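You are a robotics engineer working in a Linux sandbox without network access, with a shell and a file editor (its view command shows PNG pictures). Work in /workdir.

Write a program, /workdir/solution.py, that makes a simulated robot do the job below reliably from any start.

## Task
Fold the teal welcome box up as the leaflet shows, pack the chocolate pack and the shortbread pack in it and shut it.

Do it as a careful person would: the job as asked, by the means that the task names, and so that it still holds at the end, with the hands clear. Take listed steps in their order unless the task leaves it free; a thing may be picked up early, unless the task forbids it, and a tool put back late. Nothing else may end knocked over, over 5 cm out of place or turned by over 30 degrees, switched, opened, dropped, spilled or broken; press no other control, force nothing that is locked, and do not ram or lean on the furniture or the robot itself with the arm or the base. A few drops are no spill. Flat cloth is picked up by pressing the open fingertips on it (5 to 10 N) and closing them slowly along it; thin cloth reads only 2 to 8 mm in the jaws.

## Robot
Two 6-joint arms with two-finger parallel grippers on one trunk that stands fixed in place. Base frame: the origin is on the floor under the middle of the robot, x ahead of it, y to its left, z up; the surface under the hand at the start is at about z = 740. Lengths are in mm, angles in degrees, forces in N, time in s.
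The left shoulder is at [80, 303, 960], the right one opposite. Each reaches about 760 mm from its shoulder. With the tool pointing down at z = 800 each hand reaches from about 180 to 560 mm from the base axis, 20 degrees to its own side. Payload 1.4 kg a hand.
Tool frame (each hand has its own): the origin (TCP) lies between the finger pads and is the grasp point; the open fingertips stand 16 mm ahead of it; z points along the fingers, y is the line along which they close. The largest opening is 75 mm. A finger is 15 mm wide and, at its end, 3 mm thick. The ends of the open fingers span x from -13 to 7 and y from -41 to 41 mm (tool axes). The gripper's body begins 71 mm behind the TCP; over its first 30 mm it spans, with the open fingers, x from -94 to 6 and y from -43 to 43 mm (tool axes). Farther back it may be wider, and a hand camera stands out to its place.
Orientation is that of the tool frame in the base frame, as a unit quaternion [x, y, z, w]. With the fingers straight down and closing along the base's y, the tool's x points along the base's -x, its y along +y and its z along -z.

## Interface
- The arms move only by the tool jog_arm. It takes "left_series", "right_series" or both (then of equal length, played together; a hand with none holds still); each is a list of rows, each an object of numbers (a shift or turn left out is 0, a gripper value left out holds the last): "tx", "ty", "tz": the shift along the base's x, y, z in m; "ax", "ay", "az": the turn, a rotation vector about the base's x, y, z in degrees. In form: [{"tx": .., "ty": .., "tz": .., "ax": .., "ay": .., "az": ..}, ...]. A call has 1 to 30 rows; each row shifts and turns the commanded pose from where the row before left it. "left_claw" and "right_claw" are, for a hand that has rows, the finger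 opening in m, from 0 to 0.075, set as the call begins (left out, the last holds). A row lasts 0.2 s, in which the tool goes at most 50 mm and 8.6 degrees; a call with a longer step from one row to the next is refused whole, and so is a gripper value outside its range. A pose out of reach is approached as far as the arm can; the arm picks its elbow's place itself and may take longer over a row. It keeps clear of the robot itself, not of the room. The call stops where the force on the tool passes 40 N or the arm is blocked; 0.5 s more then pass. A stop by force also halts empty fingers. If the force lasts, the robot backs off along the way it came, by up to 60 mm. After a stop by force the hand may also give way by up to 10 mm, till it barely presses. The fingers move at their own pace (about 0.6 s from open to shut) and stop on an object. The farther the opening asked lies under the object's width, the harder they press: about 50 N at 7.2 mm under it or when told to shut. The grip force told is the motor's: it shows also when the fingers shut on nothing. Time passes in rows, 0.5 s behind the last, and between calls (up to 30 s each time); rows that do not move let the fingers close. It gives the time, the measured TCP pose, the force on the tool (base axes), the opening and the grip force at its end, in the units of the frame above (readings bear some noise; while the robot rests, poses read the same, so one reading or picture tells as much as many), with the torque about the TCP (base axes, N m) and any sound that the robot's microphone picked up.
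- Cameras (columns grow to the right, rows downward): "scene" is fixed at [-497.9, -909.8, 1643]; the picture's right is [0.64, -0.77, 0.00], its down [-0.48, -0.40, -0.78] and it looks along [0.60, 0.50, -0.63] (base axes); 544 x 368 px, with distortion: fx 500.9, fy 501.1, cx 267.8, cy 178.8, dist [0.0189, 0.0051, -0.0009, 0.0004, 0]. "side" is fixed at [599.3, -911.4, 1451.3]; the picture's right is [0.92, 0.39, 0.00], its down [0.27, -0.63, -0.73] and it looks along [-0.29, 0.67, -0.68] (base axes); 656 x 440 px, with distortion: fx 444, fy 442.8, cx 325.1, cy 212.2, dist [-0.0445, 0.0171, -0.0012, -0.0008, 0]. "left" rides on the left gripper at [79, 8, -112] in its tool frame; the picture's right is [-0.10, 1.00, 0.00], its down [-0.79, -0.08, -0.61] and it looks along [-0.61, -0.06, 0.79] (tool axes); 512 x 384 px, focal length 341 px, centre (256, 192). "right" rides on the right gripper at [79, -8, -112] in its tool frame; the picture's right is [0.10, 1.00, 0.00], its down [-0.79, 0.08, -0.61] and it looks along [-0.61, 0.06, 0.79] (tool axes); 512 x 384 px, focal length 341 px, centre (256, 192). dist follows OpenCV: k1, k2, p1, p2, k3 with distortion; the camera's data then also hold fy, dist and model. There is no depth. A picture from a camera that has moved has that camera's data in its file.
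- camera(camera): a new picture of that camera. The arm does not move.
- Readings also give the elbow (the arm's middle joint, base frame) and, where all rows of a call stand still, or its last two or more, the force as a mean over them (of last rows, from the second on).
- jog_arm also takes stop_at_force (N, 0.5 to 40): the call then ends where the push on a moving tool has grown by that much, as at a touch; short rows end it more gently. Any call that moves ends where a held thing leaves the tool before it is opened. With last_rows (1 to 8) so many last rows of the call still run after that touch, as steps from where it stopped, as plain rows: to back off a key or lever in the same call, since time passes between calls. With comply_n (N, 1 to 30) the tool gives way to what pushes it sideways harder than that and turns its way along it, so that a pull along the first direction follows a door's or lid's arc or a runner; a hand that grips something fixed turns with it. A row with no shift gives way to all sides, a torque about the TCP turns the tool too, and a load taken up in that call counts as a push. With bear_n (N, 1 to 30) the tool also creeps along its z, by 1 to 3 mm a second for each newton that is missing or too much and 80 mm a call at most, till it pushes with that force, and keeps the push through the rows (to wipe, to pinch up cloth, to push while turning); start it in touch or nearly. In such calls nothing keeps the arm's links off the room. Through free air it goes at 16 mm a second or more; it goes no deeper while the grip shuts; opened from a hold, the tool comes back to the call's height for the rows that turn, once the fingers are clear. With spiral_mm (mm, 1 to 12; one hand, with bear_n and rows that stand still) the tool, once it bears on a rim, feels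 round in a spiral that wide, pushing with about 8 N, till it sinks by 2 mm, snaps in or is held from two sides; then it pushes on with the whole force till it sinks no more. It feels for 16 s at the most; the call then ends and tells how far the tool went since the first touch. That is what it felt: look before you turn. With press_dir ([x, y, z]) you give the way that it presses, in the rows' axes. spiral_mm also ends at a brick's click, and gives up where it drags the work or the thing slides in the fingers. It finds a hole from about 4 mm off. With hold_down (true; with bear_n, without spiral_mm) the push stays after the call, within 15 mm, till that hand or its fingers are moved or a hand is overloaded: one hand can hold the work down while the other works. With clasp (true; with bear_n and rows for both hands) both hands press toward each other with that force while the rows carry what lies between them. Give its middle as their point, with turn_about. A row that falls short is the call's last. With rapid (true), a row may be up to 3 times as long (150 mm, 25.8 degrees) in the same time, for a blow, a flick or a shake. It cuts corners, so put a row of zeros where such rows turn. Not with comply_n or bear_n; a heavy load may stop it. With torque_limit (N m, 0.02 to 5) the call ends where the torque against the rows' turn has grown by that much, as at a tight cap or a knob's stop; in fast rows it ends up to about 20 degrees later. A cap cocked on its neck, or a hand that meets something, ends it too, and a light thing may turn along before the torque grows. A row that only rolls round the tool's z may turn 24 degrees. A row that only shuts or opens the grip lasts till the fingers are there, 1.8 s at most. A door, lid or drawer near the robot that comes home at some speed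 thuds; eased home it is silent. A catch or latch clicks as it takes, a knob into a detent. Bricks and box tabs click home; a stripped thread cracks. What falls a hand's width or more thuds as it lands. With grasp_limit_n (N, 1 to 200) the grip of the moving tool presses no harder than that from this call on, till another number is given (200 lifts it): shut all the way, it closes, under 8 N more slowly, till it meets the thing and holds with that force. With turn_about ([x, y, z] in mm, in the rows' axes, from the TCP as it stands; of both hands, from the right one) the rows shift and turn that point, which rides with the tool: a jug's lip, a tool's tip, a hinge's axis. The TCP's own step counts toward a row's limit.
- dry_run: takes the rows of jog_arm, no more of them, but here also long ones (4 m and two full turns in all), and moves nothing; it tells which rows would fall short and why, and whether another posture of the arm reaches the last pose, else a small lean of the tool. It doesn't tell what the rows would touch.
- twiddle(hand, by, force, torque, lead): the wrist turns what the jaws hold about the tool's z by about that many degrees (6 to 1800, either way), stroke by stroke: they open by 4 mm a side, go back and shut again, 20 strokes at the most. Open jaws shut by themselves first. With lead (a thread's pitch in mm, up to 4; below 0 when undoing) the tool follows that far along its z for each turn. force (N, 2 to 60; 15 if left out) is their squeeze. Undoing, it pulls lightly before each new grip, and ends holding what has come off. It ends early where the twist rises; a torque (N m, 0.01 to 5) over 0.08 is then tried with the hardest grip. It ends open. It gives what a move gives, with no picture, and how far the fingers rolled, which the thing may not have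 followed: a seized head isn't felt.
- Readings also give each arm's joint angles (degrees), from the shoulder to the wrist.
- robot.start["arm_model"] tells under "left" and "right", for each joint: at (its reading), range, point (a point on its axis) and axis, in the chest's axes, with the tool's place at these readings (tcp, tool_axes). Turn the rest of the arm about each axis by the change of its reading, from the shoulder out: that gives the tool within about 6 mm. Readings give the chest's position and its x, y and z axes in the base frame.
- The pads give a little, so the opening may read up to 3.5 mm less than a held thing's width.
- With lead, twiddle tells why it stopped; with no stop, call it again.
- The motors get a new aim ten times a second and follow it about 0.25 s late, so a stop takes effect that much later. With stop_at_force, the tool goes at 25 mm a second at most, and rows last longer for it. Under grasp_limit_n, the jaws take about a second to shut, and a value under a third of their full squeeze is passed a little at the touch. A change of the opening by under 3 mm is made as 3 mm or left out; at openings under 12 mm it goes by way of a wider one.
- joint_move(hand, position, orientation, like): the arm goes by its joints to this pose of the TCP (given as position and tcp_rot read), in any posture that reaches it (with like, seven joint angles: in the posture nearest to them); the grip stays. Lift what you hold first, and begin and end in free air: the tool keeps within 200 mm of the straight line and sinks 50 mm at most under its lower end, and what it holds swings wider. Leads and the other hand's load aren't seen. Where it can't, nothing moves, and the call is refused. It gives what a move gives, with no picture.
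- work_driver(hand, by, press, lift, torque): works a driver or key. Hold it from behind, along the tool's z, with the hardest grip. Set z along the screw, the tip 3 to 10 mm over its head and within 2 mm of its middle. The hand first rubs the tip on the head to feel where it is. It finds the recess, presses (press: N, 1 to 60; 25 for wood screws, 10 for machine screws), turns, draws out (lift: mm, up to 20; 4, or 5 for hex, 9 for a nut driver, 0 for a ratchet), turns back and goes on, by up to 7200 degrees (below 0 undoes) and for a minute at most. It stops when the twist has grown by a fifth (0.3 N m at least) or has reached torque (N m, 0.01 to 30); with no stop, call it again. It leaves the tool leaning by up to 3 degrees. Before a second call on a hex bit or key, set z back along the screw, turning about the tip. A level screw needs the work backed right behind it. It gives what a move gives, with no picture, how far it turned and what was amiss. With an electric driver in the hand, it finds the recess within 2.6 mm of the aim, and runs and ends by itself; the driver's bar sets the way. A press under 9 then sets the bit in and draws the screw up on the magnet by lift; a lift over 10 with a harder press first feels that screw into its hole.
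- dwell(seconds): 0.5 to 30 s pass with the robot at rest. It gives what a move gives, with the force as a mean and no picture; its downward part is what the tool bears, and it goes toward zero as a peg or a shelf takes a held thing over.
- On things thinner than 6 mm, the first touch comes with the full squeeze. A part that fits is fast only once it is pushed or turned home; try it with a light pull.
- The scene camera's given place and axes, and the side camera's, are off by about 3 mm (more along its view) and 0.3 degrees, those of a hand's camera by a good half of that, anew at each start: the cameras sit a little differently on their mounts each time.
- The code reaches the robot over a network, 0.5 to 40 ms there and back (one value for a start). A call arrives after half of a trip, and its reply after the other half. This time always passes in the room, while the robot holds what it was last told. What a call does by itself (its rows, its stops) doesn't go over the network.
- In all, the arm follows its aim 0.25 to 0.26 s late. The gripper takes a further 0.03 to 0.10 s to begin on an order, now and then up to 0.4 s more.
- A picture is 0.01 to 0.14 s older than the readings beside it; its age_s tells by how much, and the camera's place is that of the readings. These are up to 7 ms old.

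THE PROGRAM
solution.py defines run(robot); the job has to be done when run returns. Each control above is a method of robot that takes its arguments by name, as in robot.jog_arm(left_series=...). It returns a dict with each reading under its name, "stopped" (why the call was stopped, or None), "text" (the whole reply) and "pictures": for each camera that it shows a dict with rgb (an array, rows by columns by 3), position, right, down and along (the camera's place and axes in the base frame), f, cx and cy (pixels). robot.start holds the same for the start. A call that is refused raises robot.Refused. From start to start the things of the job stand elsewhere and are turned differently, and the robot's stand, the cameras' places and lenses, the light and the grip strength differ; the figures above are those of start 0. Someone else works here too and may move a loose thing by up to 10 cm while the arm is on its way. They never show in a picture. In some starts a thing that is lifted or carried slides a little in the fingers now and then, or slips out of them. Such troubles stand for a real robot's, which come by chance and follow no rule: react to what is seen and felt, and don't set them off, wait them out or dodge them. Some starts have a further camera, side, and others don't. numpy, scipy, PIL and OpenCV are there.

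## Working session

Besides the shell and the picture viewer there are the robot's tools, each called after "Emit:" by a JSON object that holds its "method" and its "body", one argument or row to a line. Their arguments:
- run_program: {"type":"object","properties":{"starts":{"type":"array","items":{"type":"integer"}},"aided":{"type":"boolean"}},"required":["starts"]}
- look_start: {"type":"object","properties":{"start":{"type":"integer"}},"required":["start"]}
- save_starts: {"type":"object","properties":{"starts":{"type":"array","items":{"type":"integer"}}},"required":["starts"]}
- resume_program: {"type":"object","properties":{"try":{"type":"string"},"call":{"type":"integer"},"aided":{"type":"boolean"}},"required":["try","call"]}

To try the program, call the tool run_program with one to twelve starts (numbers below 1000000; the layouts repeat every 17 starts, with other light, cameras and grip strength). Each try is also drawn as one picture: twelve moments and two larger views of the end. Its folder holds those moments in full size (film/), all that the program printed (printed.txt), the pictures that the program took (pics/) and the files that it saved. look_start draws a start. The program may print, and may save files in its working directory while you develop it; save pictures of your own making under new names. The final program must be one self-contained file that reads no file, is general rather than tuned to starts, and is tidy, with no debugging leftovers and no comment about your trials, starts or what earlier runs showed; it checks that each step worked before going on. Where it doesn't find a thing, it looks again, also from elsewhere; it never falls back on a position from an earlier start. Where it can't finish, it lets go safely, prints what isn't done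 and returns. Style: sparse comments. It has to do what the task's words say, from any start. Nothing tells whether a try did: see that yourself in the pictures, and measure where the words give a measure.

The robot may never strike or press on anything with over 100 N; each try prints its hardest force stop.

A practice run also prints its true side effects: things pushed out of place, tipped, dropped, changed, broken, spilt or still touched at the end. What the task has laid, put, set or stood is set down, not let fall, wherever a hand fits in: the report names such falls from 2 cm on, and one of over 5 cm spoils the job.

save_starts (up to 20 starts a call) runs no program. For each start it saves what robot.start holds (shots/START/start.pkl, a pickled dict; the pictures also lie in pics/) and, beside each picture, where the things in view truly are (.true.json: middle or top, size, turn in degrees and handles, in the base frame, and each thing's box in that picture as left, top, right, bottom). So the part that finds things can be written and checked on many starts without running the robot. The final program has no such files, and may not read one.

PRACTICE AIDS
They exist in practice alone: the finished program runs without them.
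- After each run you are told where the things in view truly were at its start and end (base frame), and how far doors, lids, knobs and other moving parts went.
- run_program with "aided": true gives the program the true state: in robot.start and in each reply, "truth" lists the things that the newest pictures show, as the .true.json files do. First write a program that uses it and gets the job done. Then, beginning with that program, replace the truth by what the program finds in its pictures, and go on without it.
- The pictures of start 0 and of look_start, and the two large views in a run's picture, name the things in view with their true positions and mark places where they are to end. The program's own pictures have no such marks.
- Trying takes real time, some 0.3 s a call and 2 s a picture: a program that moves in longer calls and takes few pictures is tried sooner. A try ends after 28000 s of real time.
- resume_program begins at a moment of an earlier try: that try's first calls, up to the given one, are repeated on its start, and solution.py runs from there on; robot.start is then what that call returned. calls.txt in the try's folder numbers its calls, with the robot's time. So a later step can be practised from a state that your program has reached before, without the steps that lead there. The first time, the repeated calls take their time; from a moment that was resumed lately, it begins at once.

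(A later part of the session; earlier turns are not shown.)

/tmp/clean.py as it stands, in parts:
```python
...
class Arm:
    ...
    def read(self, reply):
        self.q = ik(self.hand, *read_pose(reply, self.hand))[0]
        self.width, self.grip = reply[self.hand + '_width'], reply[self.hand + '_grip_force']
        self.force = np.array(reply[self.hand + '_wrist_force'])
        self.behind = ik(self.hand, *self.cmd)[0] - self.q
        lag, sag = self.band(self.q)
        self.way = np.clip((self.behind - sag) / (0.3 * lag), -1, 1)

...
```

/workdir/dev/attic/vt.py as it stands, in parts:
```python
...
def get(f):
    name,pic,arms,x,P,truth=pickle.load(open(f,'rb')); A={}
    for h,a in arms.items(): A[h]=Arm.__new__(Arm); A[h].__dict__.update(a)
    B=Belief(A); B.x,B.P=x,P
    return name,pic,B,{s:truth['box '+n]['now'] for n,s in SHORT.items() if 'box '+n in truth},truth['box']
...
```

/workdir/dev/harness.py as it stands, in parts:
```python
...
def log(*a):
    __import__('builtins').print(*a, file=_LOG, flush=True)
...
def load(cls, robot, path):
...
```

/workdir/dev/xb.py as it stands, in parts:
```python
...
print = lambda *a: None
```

```bash
cd /workdir/dev; cat harness.py xb.py x21.py; sed -n 1,307p arm.py
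```

```text
import pickle as _pk, copy as _cp, os as _os
np.set_printoptions(precision=1, suppress=True, linewidth=200)
_LOG = open('log.txt', 'w'); MOCK = bool(_os.environ.get('MOCK'))
def log(*a):
    __import__('builtins').print(*a, file=_LOG, flush=True)
class Spy:
    def __init__(self, robot, n=0):
        self._r, self.n, self.start, self.Refused = robot, n, robot.start, robot.Refused
        self.truth, self.trace, self.job, self.t, self.loud, self.said = {}, [], None, 0, 0, {}
        self.note(robot.start)
    def note(self, r):
        for t in r.get('truth') or []:
            self.truth[t['name'].replace('teal welcome ', '')] = t
    def __getattr__(self, name):
        f = getattr(self._r, name)
        def call(**k):
            r = f(**k); self.n += 1; self.note(r); self.t = r.get('time', self.t)
            extra = [l for l in r['text'].split('\n') if l and not l.startswith(('stops so far', 'time', 'left_', 'right_', 'chest', 'right joints', 'left joints', 'taken', 'stops so far'))]
            if extra:
                self.loud = getattr(self, 'loud', 0) + 1 if 'out of reach' in extra[0] else 0
                if self.loud < 4: log('   !', self.n, name, ' | '.join(extra).replace('out of reach, approached as far as the arm can', 'short')[:260])
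            self.trace.append((self.n, name, k, {a: b for a, b in r.items() if a != 'pictures'}, {h: (a.cmd, a.push.copy(), a.synced) for h, a in self.job.arms.items()} if self.job else None))
            return r
        return call
    SHORT = {'right side': 'side+', 'left side': 'side-', 'right front ear': 'front ear+', 'left front ear': 'front ear-', 'right back ear': 'back ear+', 'left back ear': 'back ear-', 'front wall': 'front', 'wall top': 'top', 'inner wall': 'inner', 'back wall': 'back', 'lid': 'lid', 'lid flap': 'flap', 'right lid wing': 'wing+', 'left lid wing': 'wing-'}
    def angles(self):
        return {s: self.truth['box ' + n]['now'] for n, s in self.SHORT.items() if 'box ' + n in self.truth}
    def pack_error(self, name, pack):
        t = self.truth.get(name + ' pack')
        if not t or not pack: return '-'
        return f"err {(pack.centre - t['centre']).round(0)} {(pack.yaw / RAD - t['yaw'] + 90) % 180 - 90:.0f} true {t['centre']} y{t['yaw']:.0f} t{t['tilt']}"
    def tell(self):
        b = self.truth.get('box')
        if not b: return ''
        return f"T {b['centre'][0]:.0f},{b['centre'][1]:.0f} y{b['yaw']:.0f} " + (f"z{b['centre'][2]:.0f} t{b['tilt']} " if b['tilt'] or b['centre'][2] > 743 else '') + self.news()
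    def news(self):
        out = {k: v for k, v in self.angles().items() if abs(v - self.said.get(k, 0)) > 1.6}; self.said.update(out)
        return ' '.join(f"{k.replace('ront ','').replace('ack ','')}={v:.0f}" for k, v in out.items())
def save(job, tag, say=True):
    d = {'arms': {h: dict(a.__dict__) for h, a in job.arms.items()}, 'x': job.belief.x, 'P': job.belief.P, 'n': job.robot.n, 'truth': job.robot.truth,
         'job': {k: v for k, v in job.__dict__.items() if k not in ('arms', 'belief', 'robot', 'packs', 'done', 'stop_if')}, 'packs': {n: dict(p.__dict__) for n, p in job.packs.items()}}
    _pk.dump(d, open(f'ck_{tag}.pkl', 'wb'))
    if say: log('== checkpoint', tag, 'call', job.robot.n, 't', job.robot.t)
def load(cls, robot, path):
    d = _pk.load(open(path, 'rb')); job = cls.__new__(cls); job.__dict__.update(d['job'])
    job.robot = Spy(robot, d['n']); job.robot.truth = {**d['truth'], **job.robot.truth}; job.robot.job = job; job.arms = {}
    for h, a in d['arms'].items():
        job.arms[h] = Arm.__new__(Arm); job.arms[h].__dict__.update({k: v for k, v in a.items() if not hasattr(Arm, k)})
    job.packs = {}
    for n, p in d.get('packs', {}).items(): job.packs[n] = Pack.__new__(Pack); job.packs[n].__dict__.update(p)
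    job.holder = None; job.pressings = getattr(job, 'pressings', 0); job.creased = getattr(job, 'creased', set()); job.squeezes = getattr(job, 'squeezes', 0); job.rim = getattr(job, 'rim', np.array([150, 500.])); job.belief = Belief(job.arms, job.packs); job.belief.x, job.belief.P = d['x'], d['P']; job.belief.calibrate()
    if MOCK: robot.adopt(job)
    return job
def finish(job):
    _pk.dump(job.robot.trace, open('trace.pkl', 'wb'))

_look = Cell.look
def _logged_look(self, name, *sweep):
    if MOCK: return 1
    pic = self.picture(name)
    _pk.dump((name, pic, {h: dict(a.__dict__) for h, a in self.arms.items()}, self.belief.x.copy(), self.belief.P.copy(), dict(self.robot.truth)), open(f'v{self.robot.n:03d}.pkl', 'wb'))
    share = self.belief.update(name, pic, *sweep)
    log('look', self.robot.n, name, round(share, 2), self.belief.place[:2], round(self.belief.place[2] / RAD, 1), 'err', ' '.join(f"{k.replace('ront ','').replace('ack ','')}{self.belief.angle(k) - v:+.0f}" for k, v in self.robot.angles().items() if abs(self.belief.angle(k) - v) > 2.5), '|', self.robot.tell())
    return share
Cell.look = _logged_look
def snap(self, name):
    if MOCK: return
    pic = self.picture(name)
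    _pk.dump((name, pic, {h: dict(a.__dict__) for h, a in self.arms.items()}, self.belief.x.copy(), self.belief.P.copy(), dict(self.robot.truth)), open(f'v{self.robot.n:03d}.pkl', 'wb'))
Cell.snap = snap
def _note(self, tag, P=None, *more):
    s = ''
    if not tag: return
    if hasattr(P, 'foot'):
        A = self.arms[P.hand]; t = P.tips(A) - P.origin
        s = f"in {t[0] @ P.out:.1f} {t[0][2]:.1f} out {t[1] @ P.out:.1f} {t[1][2]:.1f} w {A.width} g {A.grip} F {A.force[2]:.0f}"
    elif isinstance(P, str):
        A = self.arms[P]; p, R = A.pose(); s = f'tip {self.in_box(p + 16 * R[:, 2])} w {A.width}'
    log(self.robot.n, tag, s, *more, self.robot.tell())
Cell.note = _note
def tell_angles(J, guess={}):
    for n, a in (guess if MOCK else J.robot.angles()).items(): J.belief.expect(n, a, 1.5)
_check = Cell.check
def _told_check(J, hand, name, spread=10.0):
    if MOCK: J.survey(hand); return J.belief.angle(name)
    n = J.robot.n; _check(J, hand, name, spread)
    log('   seen', name, round(J.belief.angle(name)), 'true', round(J.robot.angles().get(name, -99)), 'in', J.robot.n - n)
    return J.belief.angle(name)
Cell.check = _told_check
def begin(robot):
    robot = Spy(robot); J = Job(robot); robot.job = J
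    return J
def resume(robot, path):
    J = load(Job, robot, '/workdir/runs/' + path)
    for a in J.arms.values():
        if not MOCK and a.hand + '_position' in robot.start: a.read(robot.start)
    return J
def guarded(J, f):
    import traceback, time
    t = time.process_time()
    try: f()
    except (Trouble, Loop) as e: log('END', e)
    except Exception: log(traceback.format_exc())
    finally: log('cpu', round(time.process_time() - t), 'calls', J.robot.n, 'time', J.robot.t); finish(J)

def _wrap(cls):
    init = cls.__init__
    def new(self, *a, **k):
        init(self, *a, **k)
        self.options = tuple(round(v, 2) if isinstance(v, float) else v for v in a if isinstance(v, (int, float, str)))
    cls.__init__ = new
for _c in (Hold, Pinch, Grip, Prop, Scoop, Roll, Lay, Pin, Shut, Carry, Rake): _wrap(_c)
class Loop(Exception): pass
def _repeats(J, panel):
    d = J.__dict__.setdefault('done', {}); d[panel] = d.get(panel, 0) + 1
    if d[panel] > 18: log('LOOP', panel); raise Loop
    if getattr(J, 'stop_if', None) and J.stop_if(): raise Loop
Job.repeats = _repeats
print = lambda *a: None
def run(robot):
    J = begin(robot)
    def f():
        J.prepare(); save(J, 'cal'); J.finish(); J.withdraw()
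    guarded(J, f)
from kin import *
from contextlib import suppress
from functools import lru_cache

# ---------------------------------------------------------------- arms

RAD = np.pi / 180
UP = np.array([0, 0, 1.0])
# Calibration: joint zeros, base shift, base tilt, sag, backlash, link lengths, camera shift and turn.
CAL_MEAN = np.r_[np.zeros(11), np.array([0.05, 0, 0.5, 0.5]) * RAD, np.full(6, -0.1 * RAD), np.zeros(10)]
CAL_SD = np.r_[np.array([2, 1.5, 1.5, 3.5, 3.5, 3.5]) * RAD, 10, 10, 10, 0.5 * RAD, 0.5 * RAD,
               np.array([0.12, 0.12, 0.6, 0.6]) * RAD, np.full(6, 0.08 * RAD), 1.5, 1.5, 1.5, 1.5,
               1.2, 1.2, 1.2, np.full(3, 0.2 * RAD)]
STIFF = np.array([80, 80, 80, 10, 10, 10.0])
# How far each joint trails its command: by friction, by friction under load, at rest, and by sag under load.
TRAIL_MEAN = np.array([[0.45, 1.55, 0.9, 1.15, 1.2, 0.8], [0, 0.3, 0, 0, 0, 0], [0, -0.2, 0.3, -0.15, 0, 0], [0] * 6]).T * RAD
TRAIL_SD = np.array([[0.15, 0.3, 0.25, 0.3, 0.3, 0.25], [0.01, 0.2, 0.05, 0.1, 0.05, 0.05],
                     [0.05, 0.5, 0.6, 0.3, 0.1, 0.1], [0.01, 0.3, 0.2, 0.3, 0.15, 0.15]]).T * RAD
LOAD_MID, LOAD_SPAN = np.array([0, 7.5, 4.6, 0.3, 0, 0]), np.array([1, 4, 1, 0.6, 0.4, 0.4])


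JITTER = np.array([0.08, 0.1, 0.2, 0.12, 0.1, 0.1]) * RAD
JOINT_SETS = [np.array([k >> j & 1 for j in range(6)], bool) for k in range(1, 64)]


def gravity(hand, q):
    return joint_loads(hand, tuple(q))


@lru_cache(8)
def joint_loads(hand, q):
    o, axes, _, R = chain(hand, q)
    centres = np.array([(o[1] + o[2]) / 2, (o[2] + o[3]) / 2, (o[3] + o[4]) / 2,
                        o[4] + 20 * R[:, 2], o[4] + 75 * R[:, 2]])
    weight = np.array([14.4, 9.6, 4.6, 3.9, 6.9]) / 1000
    lever = [weight[max(j - 1, 0):] @ (centres[max(j - 1, 0):] - o[j]) for j in range(6)]
    return np.array([a[1] * m[0] - a[0] * m[1] for a, m in zip(axes, lever)])


def jacobian(hand, q, point=(0, 0, 0)):
    o, axes, p, R = chain(hand, q)
    return np.vstack([np.cross(axes, p + R @ point - o).T, axes.T])


def real_fk(hand, q, cal, way=0.0):
    """The true tool pose at the motor readings q, the joints having last moved in the sense of way."""
    load = gravity(hand, q)
    q = q + cal[:6] + cal[15:21] * way
    q[1:5] += cal[11:15] * load[1:5]
    R = rx(cal[9]) @ ry(cal[10]) @ rz(q[0])
    p = np.array([60, 300 * SIGN[hand], 960]) + cal[6:9] + 20 * R[:, 0]
    R = R @ ry(q[1])
    p = p + (264 + cal[21]) * R[:, 2]
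    R = R @ ry(q[2])
    p = p + R @ [245 + cal[22], 0, 60]
    R = R @ ry(q[3])
    p = p + (74 + cal[23]) * R[:, 0]
    R = R @ rz(q[4]) @ rx(q[5])
    return p + R @ [166.3 + cal[24], 0, -44], R @ TOOL0


def finger_points(width, side):
    """Convex pieces of one finger, in the tool frame."""
    levels = [(16, -5, 3), (0, -20, 6.5), (-40, -57, 20), (-58, -94, 27), (-72, -94, 27)]
    rings = [[(x, side * (width / 2 + y), z) for x in (6.5, x0) for y in (0, thick)] for z, x0, thick in levels]
    return [np.array(a + b, float) for a, b in zip(rings, rings[1:])]


def cuboid(lo, hi):
    return np.array([(x, y, z) for x in (lo[0], hi[0]) for y in (lo[1], hi[1]) for z in (lo[2], hi[2])], float)


def hand_pieces(width):
    half = max(45, width / 2 + 27)
    return finger_points(width, 1) + finger_points(width, -1) + [
        cuboid((-94, -half, -101), (7, half, -60)), cuboid((-80, -32, -200), (-13, 32, -101)),
        cuboid((-15, -14, -131), (75, 14, -117)), cuboid((72, -24, -142), (106, 24, -106))]


def arm_links(hand, q):
    """The ends of the links and of the wrist's motor, all about 42 mm in radius."""
    o, axes, _, _ = chain(hand, q)
    knee = o[2] + rz(q[0]) @ ry(q[1] + q[2]) @ [55, 0, 58]
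    return np.array([(o[1], o[2]), (o[2], knee), (knee, o[3]), (o[3], o[4]), (o[4], o[4] + 76 * axes[4])])


def arm_spine(hand, q):
    return np.vstack([np.linspace(a, b, int(np.linalg.norm(b - a) / 36) + 2)[1:] for a, b in arm_links(hand, q)])


class Arm:
    def __init__(self, hand, start):
        self.hand = hand
        self.cal = CAL_MEAN.copy()
        self.trail, self.trail_var = TRAIL_MEAN.copy(), np.array([np.diag(sd ** 2) for sd in TRAIL_SD])
        self.cmd = read_pose(start, hand)
        self.synced = True
        self.read(start)
        self.aim, self.push = self.q.copy(), np.zeros(6)
        p, R = self.cmd
        cam = start['pictures'][hand]
        self.mount = (R.T @ (cam['position'] - p), R.T @ camera_axes(cam))

    def read(self, reply):
        self.q = ik(self.hand, *read_pose(reply, self.hand))[0]
        self.width, self.grip = reply[self.hand + '_width'], reply[self.hand + '_grip_force']
        self.force = np.array(reply[self.hand + '_wrist_force'])
        self.behind = ik(self.hand, *self.cmd)[0] - self.q
        lag, sag = self.band(self.q)
        self.way = np.clip((self.behind - sag) / (0.3 * lag), -1, 1)

    def band(self, q):
        """Half the width and the middle of the band of commands that leave each joint standing at q."""
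        load = (gravity(self.hand, q) - LOAD_MID) / LOAD_SPAN
        return self.trail[:, 0] + self.trail[:, 1] * load, self.trail[:, 2] + self.trail[:, 3] * load

    def learn(self, moved):
        """Refine the bands after a free move that ended with these joint steps."""
        load = (gravity(self.hand, self.q) - LOAD_MID) / LOAD_SPAN
        for j in np.flatnonzero(np.abs(moved) > 0.7 * RAD):
            h = np.array([self.push[j], self.push[j] * load[j], 1, load[j]])
            gain = self.trail_var[j] @ h / (h @ self.trail_var[j] @ h + (0.25 * RAD) ** 2)
            self.trail[j] += gain * np.clip(self.behind[j] - h @ self.trail[j], -RAD, RAD)
            self.trail_var[j] += np.diag([1, 0, 4, 0]) * (0.02 * RAD) ** 2 - np.outer(gain, h @ self.trail_var[j])

    def pose(self):
        return real_fk(self.hand, self.q, self.cal, self.way)

    def camera(self, cal):
        p, R = real_fk(self.hand, self.q, cal, self.way)
        return p + R @ (self.mount[0] + cal[25:28]), R @ rot(cal[28:31]) @ self.mount[1]

    def solve(self, p, R):
        """Motor angles that bring the true tool to this pose, and their margin."""
        pn, Rn = np.array(p, float), R
        for _ in range(4):
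            q = ik(self.hand, pn, Rn)[0]
            pt, Rt = real_fk(self.hand, q, self.cal)
            pn, Rn = pn + p - pt, R @ Rt.T @ Rn
        return ik(self.hand, pn, Rn)

    def strain(self, q, force, point=(0, 0, 16)):
        """How far the joints' commands must lead for a push, kept short of what counts as a blocked arm."""
        lead = jacobian(self.hand, q, point)[:3].T @ force / 1000 / STIFF
        far = np.linalg.norm(jacobian(self.hand, q)[:3] @ lead)
        return lead / max(1, far / 108, (far - 2.6 * np.linalg.norm(force)) / 55)

    def command(self, q, force=None, point=(0, 0, 16)):
        """The command that leads the joints to q against their friction, with a push of the tool's point on top."""
        self.push = np.clip(self.push + (q - self.aim) / (0.08 * RAD), -1, 1)
        self.aim = q
        strain = np.zeros(6)
        if force is not None:
            strain = self.strain(q, force, point)
            if force[2] < -2:
                self.push[1] = 1
        lag, sag = self.band(q)
        return np.clip(q + strain + lag * self.push + sag, Q_LO + 0.02, Q_HI - 0.02)

    def row(self, q):
        p, R = fk(self.hand, q)
        step = np.r_[(p - self.cmd[0]) / 1000, np.degrees(rotvec(R @ self.cmd[1].T))]
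        self.cmd = (p, R)
        return step


def claw_value(width):
    return float(np.clip(width, 0, 75)) / 1000


def camera_axes(cam):
    return Rot.from_matrix(np.c_[cam['right'], cam['down'], cam['along']]).as_matrix()


def between(a, b, t):
    return a[0] + (np.asarray(b[0], float) - a[0]) * t, rot(rotvec(b[1] @ a[1].T) * t) @ a[1]


def line(a, b, step=25.0, turn=5.0):
    """Poses from a (left out) to b, at most step mm and turn degrees apart."""
    n = max(np.linalg.norm(np.subtract(b[0], a[0])) / step, np.linalg.norm(rotvec(b[1] @ a[1].T)) / RAD / turn, 1)
    n = int(np.ceil(n))
    return [between(a, b, (k + 1) / n) for k in range(n)]


def ramp(a, b, step):
    """Values from a (left out) to b, at most step apart."""
    return np.linspace(a, b, int(abs(b - a) / step) + 2)[1:]


class Trouble(Exception):
    pass


class Slip(Trouble):
    pass


class Rig:
    """Both arms, moved by true tool poses."""

    def __init__(self, robot):
        self.robot = robot
        self.arms = {h: Arm(h, robot.start) for h in SIGN}
        self.heard = ''

    def take(self, reply):
        for arm in self.arms.values():
            if arm.hand + '_position' in reply:
                arm.read(reply)
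            if reply.get('stopped'):
                arm.synced = False
        self.heard += ' '.join(s for s in reply['text'].split('\n') if 'heard' in s)
        if reply.get('stopped'):
            raise (Slip if 'left the tool' in reply['stopped'] else Trouble)(reply['stopped'].split(';')[0])
        return reply

    def sync(self, arm):
        p, R = fk(arm.hand, arm.q)
        arm.cmd, arm.synced = (p, R), True
        arm.aim, arm.push = arm.q.copy(), np.zeros(6)
        with suppress(self.robot.Refused):
            self.take(self.robot.joint_move(hand=arm.hand, position=p.tolist(), orientation=Rot.from_matrix(R).as_quat().tolist()))

    def play(self, commands, claws=None, rest=1, **options):
        """Send joint commands, a list for each hand; those of two hands are played together."""
        n = max(len(c) for c in commands.values())
        steps = {h: [] for h in commands}
        for k in range(n):
            new = {h: self.arms[h].row(c[min(k, len(c) - 1)]) for h, c in commands.items()}
            parts = int(np.ceil(max(max(np.linalg.norm(s[:3]) / 0.048, np.linalg.norm(s[3:]) / 8.4, 1e-9)
                                    for s in new.values())))
            for h, s in new.items():
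                steps[h] += [s / parts] * parts
        for h in steps:
            steps[h] += [np.zeros(6)] * rest
        for k in range(0, len(next(iter(steps.values()))), 30):
            args = {h + '_series': [dict(zip(('tx', 'ty', 'tz', 'ax', 'ay', 'az'), map(float, s))) for s in rows[k:k + 30]]
                    for h, rows in steps.items()}
            args.update({h + '_claw': claw_value(w) for h, w in (claws or {}).items()})
            reply = self.take(self.robot.jog_arm(**args, **options))
            if 'out of reach' in reply['text']:
                for h in commands:
                    self.arms[h].synced = False
                return False
        return True

    def follow(self, paths, claws=None, force=None, rest=1, point=(0, 0, 16), **options):
        """Lead the hands through true poses, one each row."""
        commands = {}
        for h, path in paths.items():
            arm = self.arms[h]
            if not arm.synced:
                self.sync(arm)
            commands[h] = [arm.command(arm.solve(*pose[:2])[0], pose[2] if len(pose) > 2 else (force or {}).get(h), point)
                           for pose in path]
        return self.play(commands, claws, rest, **options)

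    def target(self, hand):
        arm = self.arms[hand]
        return real_fk(hand, arm.aim if arm.synced else arm.q, arm.cal)

    def go(self, hand, p, R, step=25.0, turn=5.0, claw=None, force=None, rest=1, **options):
        return self.follow({hand: line(self.target(hand), (p, R), step, turn)}, None if claw is None else {hand: claw},
                           {hand: force}, rest, **options)

    def grip(self, hand, width, rows=3, **options):
        return self.take(self.robot.jog_arm(**{hand + '_series': [{'tx': 0.0}] * rows, hand + '_claw': claw_value(width)}, **options))

    def land(self, hand, p, R, point, rise=12.0, within=1.8, care=np.diag([1.0, 1, 0])):
        """Set a point of the hand down, and again with a correction while the readings put it beside its place."""
        shift = np.zeros(3)
        for k in range(5):
            self.go(hand, p + shift + rise * UP, R, 12, rest=0)
            self.go(hand, p + shift - 3 * UP, R, 5)
            at, axes = self.arms[hand].pose()
            error = care @ (p + R @ point - at - axes @ point)
            if np.linalg.norm(error) < within + 0.3 * k:
                break
            shift += 0.85 * error
        return error

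    def settle(self, hand, p, R, within=1.0, tries=5, point=(0, 0, 16), lever=25):
        """Bring a point of a free hand to its place by the readings, with the joints that answer best."""
        arm = self.arms[hand]
        goal = p + R @ point
        for k in range(tries + 1):
            at, axes = arm.pose()
            error = np.r_[goal - at - axes @ point, lever * rotvec(R @ axes.T)]
            if np.linalg.norm(error) < within or k == tries:
                return np.linalg.norm(error)
            J = jacobian(hand, arm.q, point) * np.repeat([1, lever], 3)[:, None]
            lag, sag = arm.band(arm.q)
            taut = (arm.behind - sag) / lag
            reach = np.linalg.norm(J[:3], axis=0)
            best = (np.inf, None)
            for use in JOINT_SETS:
                step = np.zeros(6)
                step[use] = np.linalg.solve(J[:, use].T @ J[:, use] + 100 * np.eye(use.sum()), J[:, use].T @ error)
                doubt = JITTER * reach * np.where(taut * np.sign(step) > 0.6, 1, 1.6) * use
                cost = ((J @ step - error) ** 2).sum() + (doubt ** 2).sum()
                best = min(best, (cost, step), key=lambda b: b[0])
            step, now = best[1], arm.q + arm.behind
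            fresh = arm.q + step + sag + 0.9 * lag * np.sign(step)
            nudge = np.where(taut * np.sign(step) > 0.8, now + step, fresh)
            arm.aim, arm.push = arm.q + step, np.where(step != 0, np.sign(step), np.clip(taut, -1, 1))
            self.play({hand: [np.where(step != 0, nudge, now)]})
```

```bash
cd /workdir; cat > /tmp/ll.py <<'E'
import pickle, sys, re, glob, numpy as np
S = {'right side': 's+', 'left side': 's-', 'right back ear': 'be+', 'left back ear': 'be-', 'back wall': 'b', 'lid': 'l', 'lid flap': 'fl'}
for d in sorted(glob.glob('runs/0[89]*')+glob.glob('runs/1*')):
    try: log = open(d+'/log.txt').read().split('\n'); tr = {t[0]:t for t in pickle.load(open(d+'/trace.pkl','rb'))}
    except Exception: continue
    def st(n):
        T = {}
        for m in range(max(n-60, min(tr)), n+1):
            if m in tr:
                for t in tr[m][3].get('truth') or []: T[t['name'].replace('teal welcome box ','')] = t
        return T
    for i, l in enumerate(log):
        if 'take hold of the flap' in l:
            n = int(l.split()[0]); s1 = next((x for x in log[i:i+6] if 'stage 1' in x), None)
            if not s1: continue
            m = int(s1.split()[0]); A, B = st(m-1), st(m)
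            f = lambda T: ' '.join(f"{v}={T[k]['now']:.0f}" for k, v in S.items() if k in T)
            box = lambda T: T.get('teal welcome box')
            if not box(A): continue
            print(d[5:], n, f(A), '->', f(B), 'dy', round(box(B)['centre'][1]-box(A)['centre'][1]), 't', box(B)['tilt'], '  BAD' if B['lid']['now'] > 15 else '')
E
python3 /tmp/ll.py
```

```text
082_start7 842 s+=89 s-=89 be+=83 be-=84 b=6 l=-1 fl=61 -> s+=89 s-=89 be+=86 be-=84 b=6 l=3 fl=2 dy -4 t 0 
086_start0 628 s+=89 s-=89 be+=83 be-=83 b=28 l=1 fl=18 -> s+=89 s-=89 be+=86 be-=83 b=28 l=2 fl=1 dy -1 t 0 
086_start1 679 s+=88 s-=89 be+=83 be-=84 b=33 l=1 fl=15 -> s+=88 s-=89 be+=86 be-=84 b=33 l=1 fl=-0 dy -3 t 0 
086_start2 677 s+=89 s-=89 be+=84 be-=83 b=28 l=1 fl=16 -> s+=89 s-=89 be+=84 be-=86 b=28 l=2 fl=-1 dy 0 t 0 
086_start2 1123 s+=75 s-=75 be+=83 be-=82 b=6 l=-1 fl=60 -> s+=75 s-=74 be+=83 be-=82 b=30 l=1 fl=10 dy 14 t 8 
086_start3 715 s+=89 s-=89 be+=82 be-=83 b=26 l=3 fl=16 -> s+=89 s-=89 be+=86 be-=86 b=26 l=4 fl=0 dy -1 t 0 
086_start4 640 s+=88 s-=88 be+=83 be-=83 b=29 l=1 fl=17 -> s+=88 s-=88 be+=86 be-=83 b=29 l=2 fl=-0 dy -2 t 0 
086_start5 653 s+=89 s-=89 be+=83 be-=84 b=28 l=1 fl=17 -> s+=89 s-=89 be+=86 be-=84 b=28 l=2 fl=1 dy -2 t 0 
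086_start5 982 s+=75 s-=82 be+=82 be-=83 b=6 l=-1 fl=59 -> s+=75 s-=82 be+=82 be-=83 b=6 l=2 fl=6 dy 1 t 2 
089_start0 628 s+=89 s-=89 be+=83 be-=83 b=28 l=1 fl=18 -> s+=89 s-=89 be+=86 be-=86 b=49 l=2 fl=1 dy -1 t 0 
089_start0 858 s+=89 s-=89 be+=83 be-=84 b=5 l=-1 fl=60 -> s+=89 s-=89 be+=86 be-=86 b=47 l=3 fl=2 dy -3 t 0 
091_start1701 800 s+=89 s-=89 be+=84 be-=84 b=34 l=1 fl=16 -> s+=89 s-=89 be+=86 be-=84 b=34 l=1 fl=1 dy -1 t 0 
091_start1701 1231 s+=89 s-=89 be+=83 be-=83 b=5 l=-2 fl=60 -> s+=89 s-=89 be+=86 be-=83 b=5 l=3 fl=2 dy -4 t 0 
091_start1706 590 s+=89 s-=89 be+=83 be-=84 b=28 l=1 fl=16 -> s+=89 s-=89 be+=86 be-=84 b=28 l=2 fl=0 dy -3 t 0 
091_start1706 858 s+=88 s-=89 be+=83 be-=84 b=4 l=-2 fl=60 -> s+=88 s-=89 be+=86 be-=84 b=4 l=3 fl=1 dy -5 t 0 
091_start1707 626 s+=89 s-=89 be+=84 be-=84 b=32 l=1 fl=17 -> s+=89 s-=89 be+=86 be-=84 b=32 l=1 fl=1 dy 0 t 0 
091_start1707 819 s+=89 s-=89 be+=83 be-=84 b=5 l=-1 fl=59 -> s+=89 s-=89 be+=86 be-=84 b=5 l=3 fl=2 dy -3 t 0 
091_start1709 655 s+=89 s-=89 be+=83 be-=84 b=27 l=1 fl=16 -> s+=89 s-=89 be+=86 be-=84 b=27 l=2 fl=-0 dy -1 t 0 
091_start1710 695 s+=89 s-=89 be+=83 be-=84 b=28 l=1 fl=16 -> s+=89 s-=89 be+=86 be-=86 b=28 l=2 fl=0 dy -1 t 0 
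091_start1710 889 s+=89 s-=89 be+=83 be-=84 b=4 l=-2 fl=60 -> s+=89 s-=89 be+=86 be-=84 b=4 l=3 fl=1 dy -6 t 0 
091_start1711 648 s+=89 s-=89 be+=83 be-=83 b=27 l=1 fl=17 -> s+=89 s-=89 be+=86 be-=83 b=27 l=2 fl=1 dy -2 t 0 
091_start1711 908 s+=89 s-=89 be+=83 be-=84 b=5 l=-1 fl=60 -> s+=89 s-=89 be+=86 be-=84 b=5 l=3 fl=1 dy -6 t 0 
091_start1712 897 s+=90 s-=89 be+=84 be-=84 b=28 l=2 fl=16 -> s+=90 s-=89 be+=87 be-=84 b=28 l=2 fl=0 dy -2 t 0 
091_start1712 1125 s+=89 s-=89 be+=83 be-=84 b=5 l=-2 fl=60 -> s+=89 s-=89 be+=86 be-=84 b=5 l=3 fl=2 dy -4 t 0 
091_start1713 618 s+=89 s-=89 be+=84 be-=83 b=28 l=1 fl=18 -> s+=89 s-=89 be+=86 be-=86 b=28 l=2 fl=0 dy 0 t 0 
091_start1713 812 s+=89 s-=89 be+=85 be-=84 b=4 l=-1 fl=60 -> s+=89 s-=89 be+=86 be-=84 b=4 l=3 fl=2 dy -5 t 0 
091_start1713 897 s+=89 s-=89 be+=85 be-=84 b=3 l=-1 fl=60 -> s+=89 s-=89 be+=86 be-=84 b=3 l=3 fl=2 dy -4 t 0 
091_start1714 563 s+=89 s-=89 be+=83 be-=83 b=28 l=1 fl=16 -> s+=89 s-=89 be+=86 be-=86 b=28 l=2 fl=0 dy -2 t 0 
091_start1714 794 s+=89 s-=89 be+=83 be-=83 b=5 l=-2 fl=53 -> s+=89 s-=89 be+=86 be-=83 b=5 l=3 fl=1 dy -8 t 0 
091_start1716 664 s+=89 s-=89 be+=83 be-=84 b=29 l=1 fl=17 -> s+=89 s-=89 be+=86 be-=84 b=29 l=2 fl=1 dy -1 t 0 
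091_start1716 856 s+=89 s-=89 be+=83 be-=84 b=4 l=-2 fl=60 -> s+=89 s-=89 be+=86 be-=84 b=4 l=3 fl=2 dy -3 t 0 
092_start1700 609 s+=89 s-=89 be+=84 be-=84 b=28 l=1 fl=16 -> s+=89 s-=89 be+=86 be-=84 b=28 l=2 fl=-1 dy -4 t 0 
092_start1700 836 s+=89 s-=89 be+=84 be-=84 b=5 l=-2 fl=61 -> s+=89 s-=89 be+=86 be-=84 b=5 l=3 fl=1 dy -2 t 0 
092_start1702 594 s+=89 s-=89 be+=82 be-=83 b=25 l=2 fl=19 -> s+=89 s-=89 be+=82 be-=86 b=25 l=4 fl=0 dy 0 t 0 
092_start1702 792 s+=89 s-=89 be+=79 be-=84 b=5 l=-2 fl=63 -> s+=89 s-=89 be+=81 be-=84 b=5 l=27 fl=-2 dy -9 t 1   BAD
092_start1703 971 s+=89 s-=89 be+=83 be-=83 b=27 l=1 fl=17 -> s+=89 s-=89 be+=86 be-=83 b=27 l=2 fl=1 dy 0 t 0 
092_start1703 1385 s+=89 s-=89 be+=82 be-=83 b=6 l=-1 fl=58 -> s+=89 s-=89 be+=86 be-=83 b=6 l=3 fl=1 dy -5 t 0 
092_start1704 598 s+=89 s-=89 be+=84 be-=83 b=27 l=1 fl=13 -> s+=89 s-=89 be+=86 be-=86 b=27 l=2 fl=-3 dy -1 t 0 
092_start1704 854 s+=89 s-=89 be+=84 be-=84 b=6 l=-1 fl=57 -> s+=89 s-=89 be+=86 be-=84 b=6 l=3 fl=2 dy -6 t 0 
092_start1705 721 s+=89 s-=89 be+=83 be-=84 b=28 l=1 fl=16 -> s+=89 s-=89 be+=86 be-=84 b=28 l=2 fl=0 dy -2 t 0 
092_start1705 999 s+=89 s-=89 be+=84 be-=84 b=5 l=-1 fl=59 -> s+=89 s-=89 be+=86 be-=84 b=5 l=3 fl=-1 dy -7 t 1 
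092_start1718 640 s+=89 s-=89 be+=84 be-=84 b=33 l=1 fl=16 -> s+=89 s-=89 be+=86 be-=84 b=33 l=1 fl=1 dy -1 t 0 
092_start1723 565 s+=89 s-=89 be+=84 be-=84 b=29 l=1 fl=17 -> s+=89 s-=89 be+=86 be-=84 b=29 l=2 fl=1 dy 0 t 0 
092_start1723 761 s+=89 s-=89 be+=84 be-=84 b=4 l=-2 fl=61 -> s+=89 s-=89 be+=86 be-=84 b=4 l=3 fl=1 dy -3 t 0 
092_start1725 712 s+=89 s-=89 be+=84 be-=84 b=34 l=2 fl=17 -> s+=89 s-=89 be+=86 be-=84 b=34 l=2 fl=2 dy -2 t 0 
092_start1725 918 s+=89 s-=89 be+=83 be-=83 b=4 l=-2 fl=62 -> s+=89 s-=89 be+=86 be-=83 b=4 l=3 fl=2 dy -4 t 0 
092_start1726 647 s+=89 s-=89 be+=83 be-=83 b=28 l=1 fl=16 -> s+=89 s-=89 be+=86 be-=83 b=28 l=2 fl=0 dy -1 t 0 
092_start1726 848 s+=89 s-=89 be+=83 be-=83 b=5 l=-2 fl=57 -> s+=89 s-=89 be+=86 be-=83 b=5 l=3 fl=-1 dy -4 t 0 
092_start1732 747 s+=89 s-=89 be+=84 be-=84 b=32 l=2 fl=17 -> s+=89 s-=89 be+=86 be-=84 b=32 l=2 fl=0 dy -2 t 0 
092_start1732 1019 s+=89 s-=89 be+=84 be-=78 b=5 l=-1 fl=61 -> s+=89 s-=88 be+=84 be-=78 b=5 l=29 fl=-2 dy -7 t 1   BAD
095_start1732 1247 s+=89 s-=89 be+=84 be-=78 b=3 l=8 fl=36 -> s+=89 s-=89 be+=84 be-=80 b=3 l=39 fl=-6 dy -9 t 2   BAD
096_start3401 707 s+=89 s-=89 be+=84 be-=84 b=32 l=1 fl=16 -> s+=89 s-=89 be+=86 be-=84 b=32 l=1 fl=0 dy -2 t 0 
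096_start3401 1081 s+=91 s-=89 be+=83 be-=78 b=5 l=-1 fl=58 -> s+=90 s-=88 be+=85 be-=78 b=5 l=28 fl=-2 dy -8 t 1   BAD
096_start3402 632 s+=89 s-=89 be+=82 be-=83 b=27 l=3 fl=16 -> s+=89 s-=89 be+=86 be-=83 b=27 l=4 fl=-0 dy -2 t 0 
096_start3402 889 s+=89 s-=89 be+=77 be-=84 b=5 l=-2 fl=56 -> s+=88 s-=89 be+=79 be-=84 b=5 l=32 fl=-2 dy -8 t 1   BAD
096_start3405 964 s+=89 s-=89 be+=84 be-=83 b=28 l=1 fl=17 -> s+=89 s-=89 be+=86 be-=83 b=28 l=2 fl=1 dy -2 t 0 
096_start3405 1201 s+=90 s-=89 be+=84 be-=84 b=4 l=-2 fl=60 -> s+=90 s-=89 be+=86 be-=84 b=4 l=3 fl=2 dy -3 t 0 
096_start3407 913 s+=89 s-=89 be+=83 be-=84 b=28 l=1 fl=17 -> s+=89 s-=89 be+=86 be-=84 b=28 l=2 fl=1 dy -2 t 0 
096_start3407 1138 s+=89 s-=89 be+=83 be-=84 b=4 l=-2 fl=60 -> s+=89 s-=89 be+=86 be-=84 b=4 l=3 fl=2 dy -7 t 0 
096_start3408 693 s+=89 s-=89 be+=84 be-=84 b=32 l=2 fl=16 -> s+=89 s-=89 be+=86 be-=84 b=32 l=2 fl=1 dy -1 t 0 
096_start3408 999 s+=89 s-=89 be+=83 be-=78 b=6 l=-1 fl=61 -> s+=89 s-=88 be+=83 be-=78 b=6 l=31 fl=-3 dy -12 t 2   BAD
096_start3408 1233 s+=89 s-=90 be+=83 be-=78 b=2 l=10 fl=62 -> s+=89 s-=89 be+=83 be-=78 b=2 l=41 fl=-3 dy -8 t 1   BAD
096_start3408 1371 s+=89 s-=90 be+=83 be-=78 b=2 l=8 fl=58 -> s+=89 s-=89 be+=83 be-=78 b=2 l=40 fl=-0 dy -9 t 1   BAD
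096_start3408 1507 s+=89 s-=89 be+=83 be-=78 b=2 l=10 fl=60 -> s+=89 s-=89 be+=83 be-=78 b=2 l=42 fl=-4 dy -9 t 1   BAD
096_start3408 1650 s+=89 s-=90 be+=83 be-=78 b=2 l=10 fl=48 -> s+=89 s-=89 be+=83 be-=78 b=2 l=40 fl=-9 dy -13 t 2   BAD
096_start3410 593 s+=90 s-=89 be+=84 be-=83 b=29 l=1 fl=16 -> s+=90 s-=89 be+=87 be-=83 b=29 l=2 fl=-0 dy -1 t 0 
096_start3410 823 s+=89 s-=89 be+=84 be-=83 b=5 l=-2 fl=60 -> s+=89 s-=89 be+=86 be-=83 b=5 l=3 fl=1 dy -5 t 0 
096_start3411 637 s+=89 s-=89 be+=83 be-=84 b=28 l=1 fl=17 -> s+=89 s-=89 be+=86 be-=84 b=28 l=2 fl=1 dy -1 t 0 
096_start3411 832 s+=89 s-=89 be+=84 be-=84 b=4 l=-2 fl=61 -> s+=89 s-=89 be+=86 be-=84 b=4 l=3 fl=1 dy -4 t 0 
096_start3412 603 s+=89 s-=89 be+=83 be-=84 b=28 l=1 fl=17 -> s+=89 s-=89 be+=86 be-=84 b=28 l=2 fl=-0 dy -1 t 0 
096_start3412 857 s+=89 s-=89 be+=84 be-=84 b=5 l=-1 fl=58 -> s+=89 s-=89 be+=86 be-=84 b=5 l=3 fl=0 dy -8 t 0 
096_start3413 575 s+=89 s-=89 be+=82 be-=82 b=27 l=7 fl=17 -> s+=89 s-=89 be+=86 be-=82 b=27 l=7 fl=0 dy -1 t 0 
096_start3413 814 s+=89 s-=89 be+=78 be-=78 b=5 l=0 fl=60 -> s+=88 s-=88 be+=79 be-=78 b=5 l=31 fl=-3 dy -7 t 2   BAD
096_start3413 1104 s+=89 s-=90 be+=81 be-=78 b=2 l=10 fl=45 -> s+=89 s-=89 be+=81 be-=78 b=2 l=41 fl=-7 dy -13 t 2   BAD
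096_start3413 1200 s+=89 s-=89 be+=81 be-=78 b=2 l=8 fl=45 -> s+=89 s-=88 be+=81 be-=79 b=2 l=39 fl=-7 dy -10 t 1   BAD
096_start3413 1313 s+=90 s-=90 be+=81 be-=78 b=3 l=13 fl=45 -> s+=90 s-=90 be+=81 be-=78 b=3 l=40 fl=-2 dy 0 t 8   BAD
096_start3414 657 s+=89 s-=89 be+=83 be-=84 b=28 l=1 fl=16 -> s+=89 s-=89 be+=86 be-=84 b=28 l=2 fl=1 dy -1 t 0 
096_start3414 886 s+=89 s-=89 be+=83 be-=84 b=4 l=-2 fl=60 -> s+=89 s-=89 be+=86 be-=84 b=4 l=3 fl=2 dy -4 t 0 
096_start3415 1033 s+=90 s-=89 be+=85 be-=84 b=32 l=1 fl=16 -> s+=90 s-=89 be+=86 be-=84 b=32 l=1 fl=0 dy -2 t 0 
096_start3415 1266 s+=90 s-=89 be+=84 be-=83 b=6 l=-1 fl=61 -> s+=90 s-=89 be+=86 be-=83 b=6 l=3 fl=2 dy -4 t 0 
096_start3416 581 s+=89 s-=89 be+=84 be-=84 b=28 l=1 fl=16 -> s+=89 s-=89 be+=86 be-=84 b=28 l=2 fl=0 dy -2 t 0 
096_start3416 777 s+=89 s-=89 be+=84 be-=84 b=4 l=-2 fl=60 -> s+=89 s-=89 be+=86 be-=84 b=4 l=3 fl=2 dy -6 t 0 
```

```bash
cd /workdir/dev; cat ears.py front.py; cd ..; grep -h "seen back ear" runs/096_*/log.txt | awk '{printf "%s%s/%s ", $3,$4,$6} END {print ""}'
```

```text
from folds import *


class Ears(Folder):
    def twists(self, name, hand, shift, radii, leans):
        """Grips from the upper end of a panel's crease, which turn it over by the wrist."""
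        low, down = self.belief.angle(name), -np.sign(Crease(self.belief.state, name, 0).axis[2])
        return [Grip(self, name, hand, flip, down * (90 - lean), shift, radii[flip * down > 0],
                     [({}, 0, 0), ({name: high}, 0, 8), ({name: sets_to(high) + 3}, 0, 0)], abs(lean) / 200 + (142 - high) / 40)
                for flip in (1, -1) for high in (142, 132, 115, 95, 75, 60) for lean in leans if sets_to(high) > low + 4]

    def fold_ear(self, name):
        hand = 'left' if 'front' in name else 'right'
        spots = [(x, y) for x in (-40, 40) for y in (-106, -50, 50, 106, 190)]
        self.work(f'turn the {name}', lambda: self.twists(name, hand, 117 if '+' in name else -117, {True: 37, False: 26}, range(-30, 46, 15)),
                  carried_by('side' + name[-1]), lambda: self.weights(OTHER[hand], spots, 10))
        return self.check(hand, name)
from ears import *


class Roll(Crease):
    """One fingertip pushes the inner wall over and down, the jaws close on the doubled wall, and the hand's heel presses it home."""
    hand, flip, reach, heel = 'left', -1, 36.0, np.array([-94, 0, -60.0])

    def __init__(self, cell, tilt, shift):
        super().__init__(cell.belief.state, 'front', shift)
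        self.tilt = tilt
        self.R = frame(-UP - np.tan(21 * RAD) * self.axis, self.out)
        self.corner, self.front, self.bend = lowest_corner(self.R, [0])[0], cell.belief.angle('front'), cell.bend()
        self.wide = 54 if self.bend < 80 else 45
        self.cost = abs(shift - 55) / 40 + abs(tilt - 30) / 60

    def tip(self, width):
        return np.array([self.corner, self.flip * width / 2, 16])

    def touch(self, front, bend, gap=0.0):
        reach = np.interp(front, (40, 90), (24, self.reach))
        return (self.origin + 49.2 * self.along(front) + 6.7 * self.along(front + np.clip(bend - 8, 0, 90)) +
                reach * self.along(front + bend) - (HALF + gap) * self.along(front + bend + 90))

    def pose(self, front, bend, gap=0.0):
        R = rot(-self.axis * self.tilt * np.clip((125 - bend) / 65, 0, 1) * RAD) @ self.R
        return self.touch(front, bend, gap) - R @ self.tip(self.wide), R

    def behind(self, front, gap=0.0):
        """The outer fingertip at the front wall."""
        R = rot(-self.axis * self.tilt * RAD) @ self.R
        return self.origin + 41 * self.along(front) - (HALF + gap) * self.along(front + 90) - R @ self.tip(-68), R

    def clamp(self, width, inside, height=18.0):
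        """The inner fingertip so far inside the front wall's crease."""
        return self.origin - inside * self.out + height * UP - self.R @ self.tip(width), self.R

    def outline(self, shared=False):
        if self.bend > 160:
            return [(*self.clamp(34, 20, 85), 34, 0 * UP), (*self.clamp(34, 20), 34, -12 * UP)]
        first = (*self.pose(self.front, self.bend, 30), self.wide) if self.bend < 80 else (*self.behind(self.front, 12), 68)
        return [(*first, 0 * UP), (*self.clamp(12, 10), 12, -8 * UP)] + [(*self.pose(90, bend), self.wide, -12 * UP) for bend in (70, 95, 140)]


class Front(Ears):
    def bend(self):
        """How far the inner wall is turned against the front wall."""
        return self.belief.angle('top') + self.belief.angle('inner')

    def locked(self):
        """Whether both tabs have clicked, or else the inner wall has stayed down through several pressings."""
        return self.heard.count('click') > 1 or self.pressings > 2

    def raise_front(self):
        """Carry the front wall up by the inner wall's edge, and then bend it well over at its top."""
        hand = self.work('raise the front', lambda: [
            Scoop(self, 'top', self.bend(), 'left', flip, lean, 0,
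                  [({'top': low, 'inner': 0}, 0, 0), ({'top': 77}, 0, 0), ({'front': 90, 'top': 12}, 3, 7), ({'front': 50, 'top': 52}, 0, 0),
                   ({'front': 26, 'top': high}, -2, 8), ({'front': 40, 'top': 62, 'inner': 5}, 0, 0)], abs(lean) / 200 + (low - high) / 60, 4)
            for flip in (1, -1) for low in (65, 72) for high in (109, 116, 122) for lean in range(-45, 46, 15)],
            FRONT, lambda: self.weights('right', [(x, y) for x in (-30, 0, 30) for y in (-25, 0, 20)], 16))
        return self.check(hand, 'front')

    def stand_front(self, roll):
        """Push the front wall upright, by its inner wall or, if that is far over, from behind."""
        hand = roll.hand
        if roll.bend < 80:
            self.travel(hand, *roll.pose(roll.front, roll.bend, 30), roll.wide)
            self.go(hand, *roll.pose(roll.front, roll.bend, 4), 10)
            self.follow({hand: [roll.pose(*stage) for stage in np.linspace((roll.front, roll.bend), (90, 80), 16)]})
        else:
            p, R = roll.behind(roll.front, 12)
            self.travel(hand, p - 45 * R[:, 2], R, 68)
            self.go(hand, p, R, 10)
            self.follow({hand: [roll.behind(front) for front in np.linspace(roll.front, 94, 9)]})
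            self.note('behind', hand)
            self.go(hand, *roll.pose(90, min(roll.bend, 128)), 6, claw=roll.wide)
        self.note('stood', hand)

    def turn_in(self, roll, hold):
        """Push the inner wall down, as hard as it takes; give how far inside the fingertip ends."""
        hand, force, tip = roll.hand, 2.0, roll.tip(roll.wide)
        for bend in [bend for bend in (92, 104, 116, 128) if bend > roll.bend] + [140]:
            way = roll.along(bend + 180)
            for _ in range(7):
                try:
                    self.follow({hand: [(*roll.pose(90, bend), force * way)]}, point=tip)
                except Slip:
                    self.bear(hold)
                p, R = self.arms[hand].pose()
                short = (roll.touch(90, bend) - p - R @ tip) @ way
                force = np.clip(force + np.clip(short / 5, -3, 2.5), 0, 18)
                if short < 5:
                    break
            self.note(f'roll {bend}', None, self.in_box(p + R @ tip), f'f {force:.1f} short {short:.0f}')
        return (roll.origin - p - R @ tip) @ roll.out

    def press_home(self, roll, inside):
        """Close the jaws on the doubled wall, and press on its top till the tabs click into their slots."""
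        hand, arm = roll.hand, self.arms[roll.hand]
        for width in (47, 40, 33, 27, 21, 15, 10):
            if width < arm.width:
                inside = min(inside - 0.5, width - HALF)
                with suppress(Slip):
                    self.follow({hand: [(*roll.clamp(width, inside), -3 * UP)]}, {hand: width})
                self.note(f'clamp {width}', hand, arm.grip, self.heard)
                if arm.width > 35 and arm.grip > 20:
                    return
        if arm.width > 12:
            self.grip(hand, 3)
        self.wait(8)
        self.note('waited', hand, arm.grip)
        for force, width in [(7, 5), (14, 10), (20, 10), (25, 10), (30, 10)] + [(30, 5), (30, 10), (30, 5), (30, 10), (15, 14), (30, 10)] * 2:
            self.heel(roll, [force] * 3, width)
            if self.locked():
                self.heel(roll, [force] * 3, 22)
                return self.heel(roll, ramp(force, 30, 4), 34)

    def heel(self, roll, forces, width):
        """Press on the wall's top with the heel of the hand, the fingers on either side of the wall."""
        with suppress(Slip):
            self.follow({roll.hand: [(*roll.clamp(34, 20, 14), -force * (UP + 0.2 * roll.out)) for force in forces]}, {roll.hand: width}, point=roll.heel)
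            self.wait(2.5)
        self.note(f'down {forces[-1]:.0f}', roll.hand, self.arms[roll.hand].grip, self.arms[roll.hand].force, self.heard)

    def straddle(self, roll):
        self.travel(roll.hand, *roll.clamp(34, 20, 85), 34)
        self.go(roll.hand, *roll.clamp(34, 20, 24), 8)

    def lift_heel(self, roll):
        with suppress(Slip):
            self.follow({roll.hand: [(*roll.clamp(34, 20), -force * UP) for force in (16, 8, 0)]}, point=roll.heel)
        with suppress(Slip):
            self.grip(roll.hand, max(36, self.arms[roll.hand].width + 12))
        self.go(roll.hand, *roll.clamp(34, 20, 125), 12)

    def seat_front(self):
        """Press the inner wall back down: each grip on the doubled wall works its tabs a little out of their slots."""
        self.squeezes = 0
        roll, _ = self.plan('press the inner wall down', lambda: [Roll(self, 30, shift) for shift in (45, 55, 62)], NAMES)
        self.straddle(roll)
        self.heel(roll, (4, 8), 34)
        if self.arms[roll.hand].pose()[0][2] > roll.clamp(34, 20, 30)[0][2]:
            raise Trouble('the front wall has come undone')
        self.heel(roll, (12, 16, 20), 34)
        self.heel(roll, (24, 27, 30, 30), 34)
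        self.lift_heel(roll)
        self.note('off', roll.hand)
        self.locate(roll.hand)

    def roll_front(self):
        ys, force = ((50, 106, 160), 14) if self.bend() < 80 else ((10, 30, 50), 18)
        roll, hold = self.plan('roll the inner wall in', lambda: [Roll(self, tilt, shift) for tilt in (28, 35) for shift in (45, 55, 62)],
                               NAMES, lambda: self.weights('right', [(x, y) for x in (-40, 0, 40) for y in ys], force))
        hand = roll.hand
        if roll.bend > 160:
            self.straddle(roll)
            self.press_home(roll, 20)
        else:
            self.stand_front(roll)
            self.press_home(roll, self.turn_in(roll, hold))
        self.lift_heel(roll)
        self.unhold(hold)
        self.note('off', hand)
        if self.locked():
            self.squeezes = 0
            for name in FRONT + ['side+', 'side-', 'front ear+', 'front ear-']:
                self.belief.expect(name, 90, 4)
            return self.locate(hand)
        self.pressings += 1
        self.review_front(hand)

    def review_front(self, hand):
        """See whether the front wall and its inner wall have sprung back, and how far."""
        self.belief.loosen(4, 2, 5)
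        self.review(hand, FRONT, [(50, 40, 12), (52, 35, 70), (52, 62, 50), (90, 84, 96), (45, 10, 40), (0, 20, 10), (20, 42, 65)])
        if self.bend() > 160:
            return self.locate(hand)
        self.check(hand, 'front', 15)
        self.check(hand, 'inner', 20)
        if self.bend() < 160:
            self.heard, self.pressings = '', 0
ear+84/84 ear-78/78 ear+77/77 ear-83/84 ear+84/84 ear-83/84 ear+84/83 ear-84/84 ear+84/83 ear-77/78 ear+85/85 ear-83/83 ear+84/84 ear-84/84 ear+84/84 ear-84/84 ear+78/78 ear-78/78 ear+83/83 ear-83/84 ear+85/84 ear-84/84 ear+84/84 ear-84/84 
```

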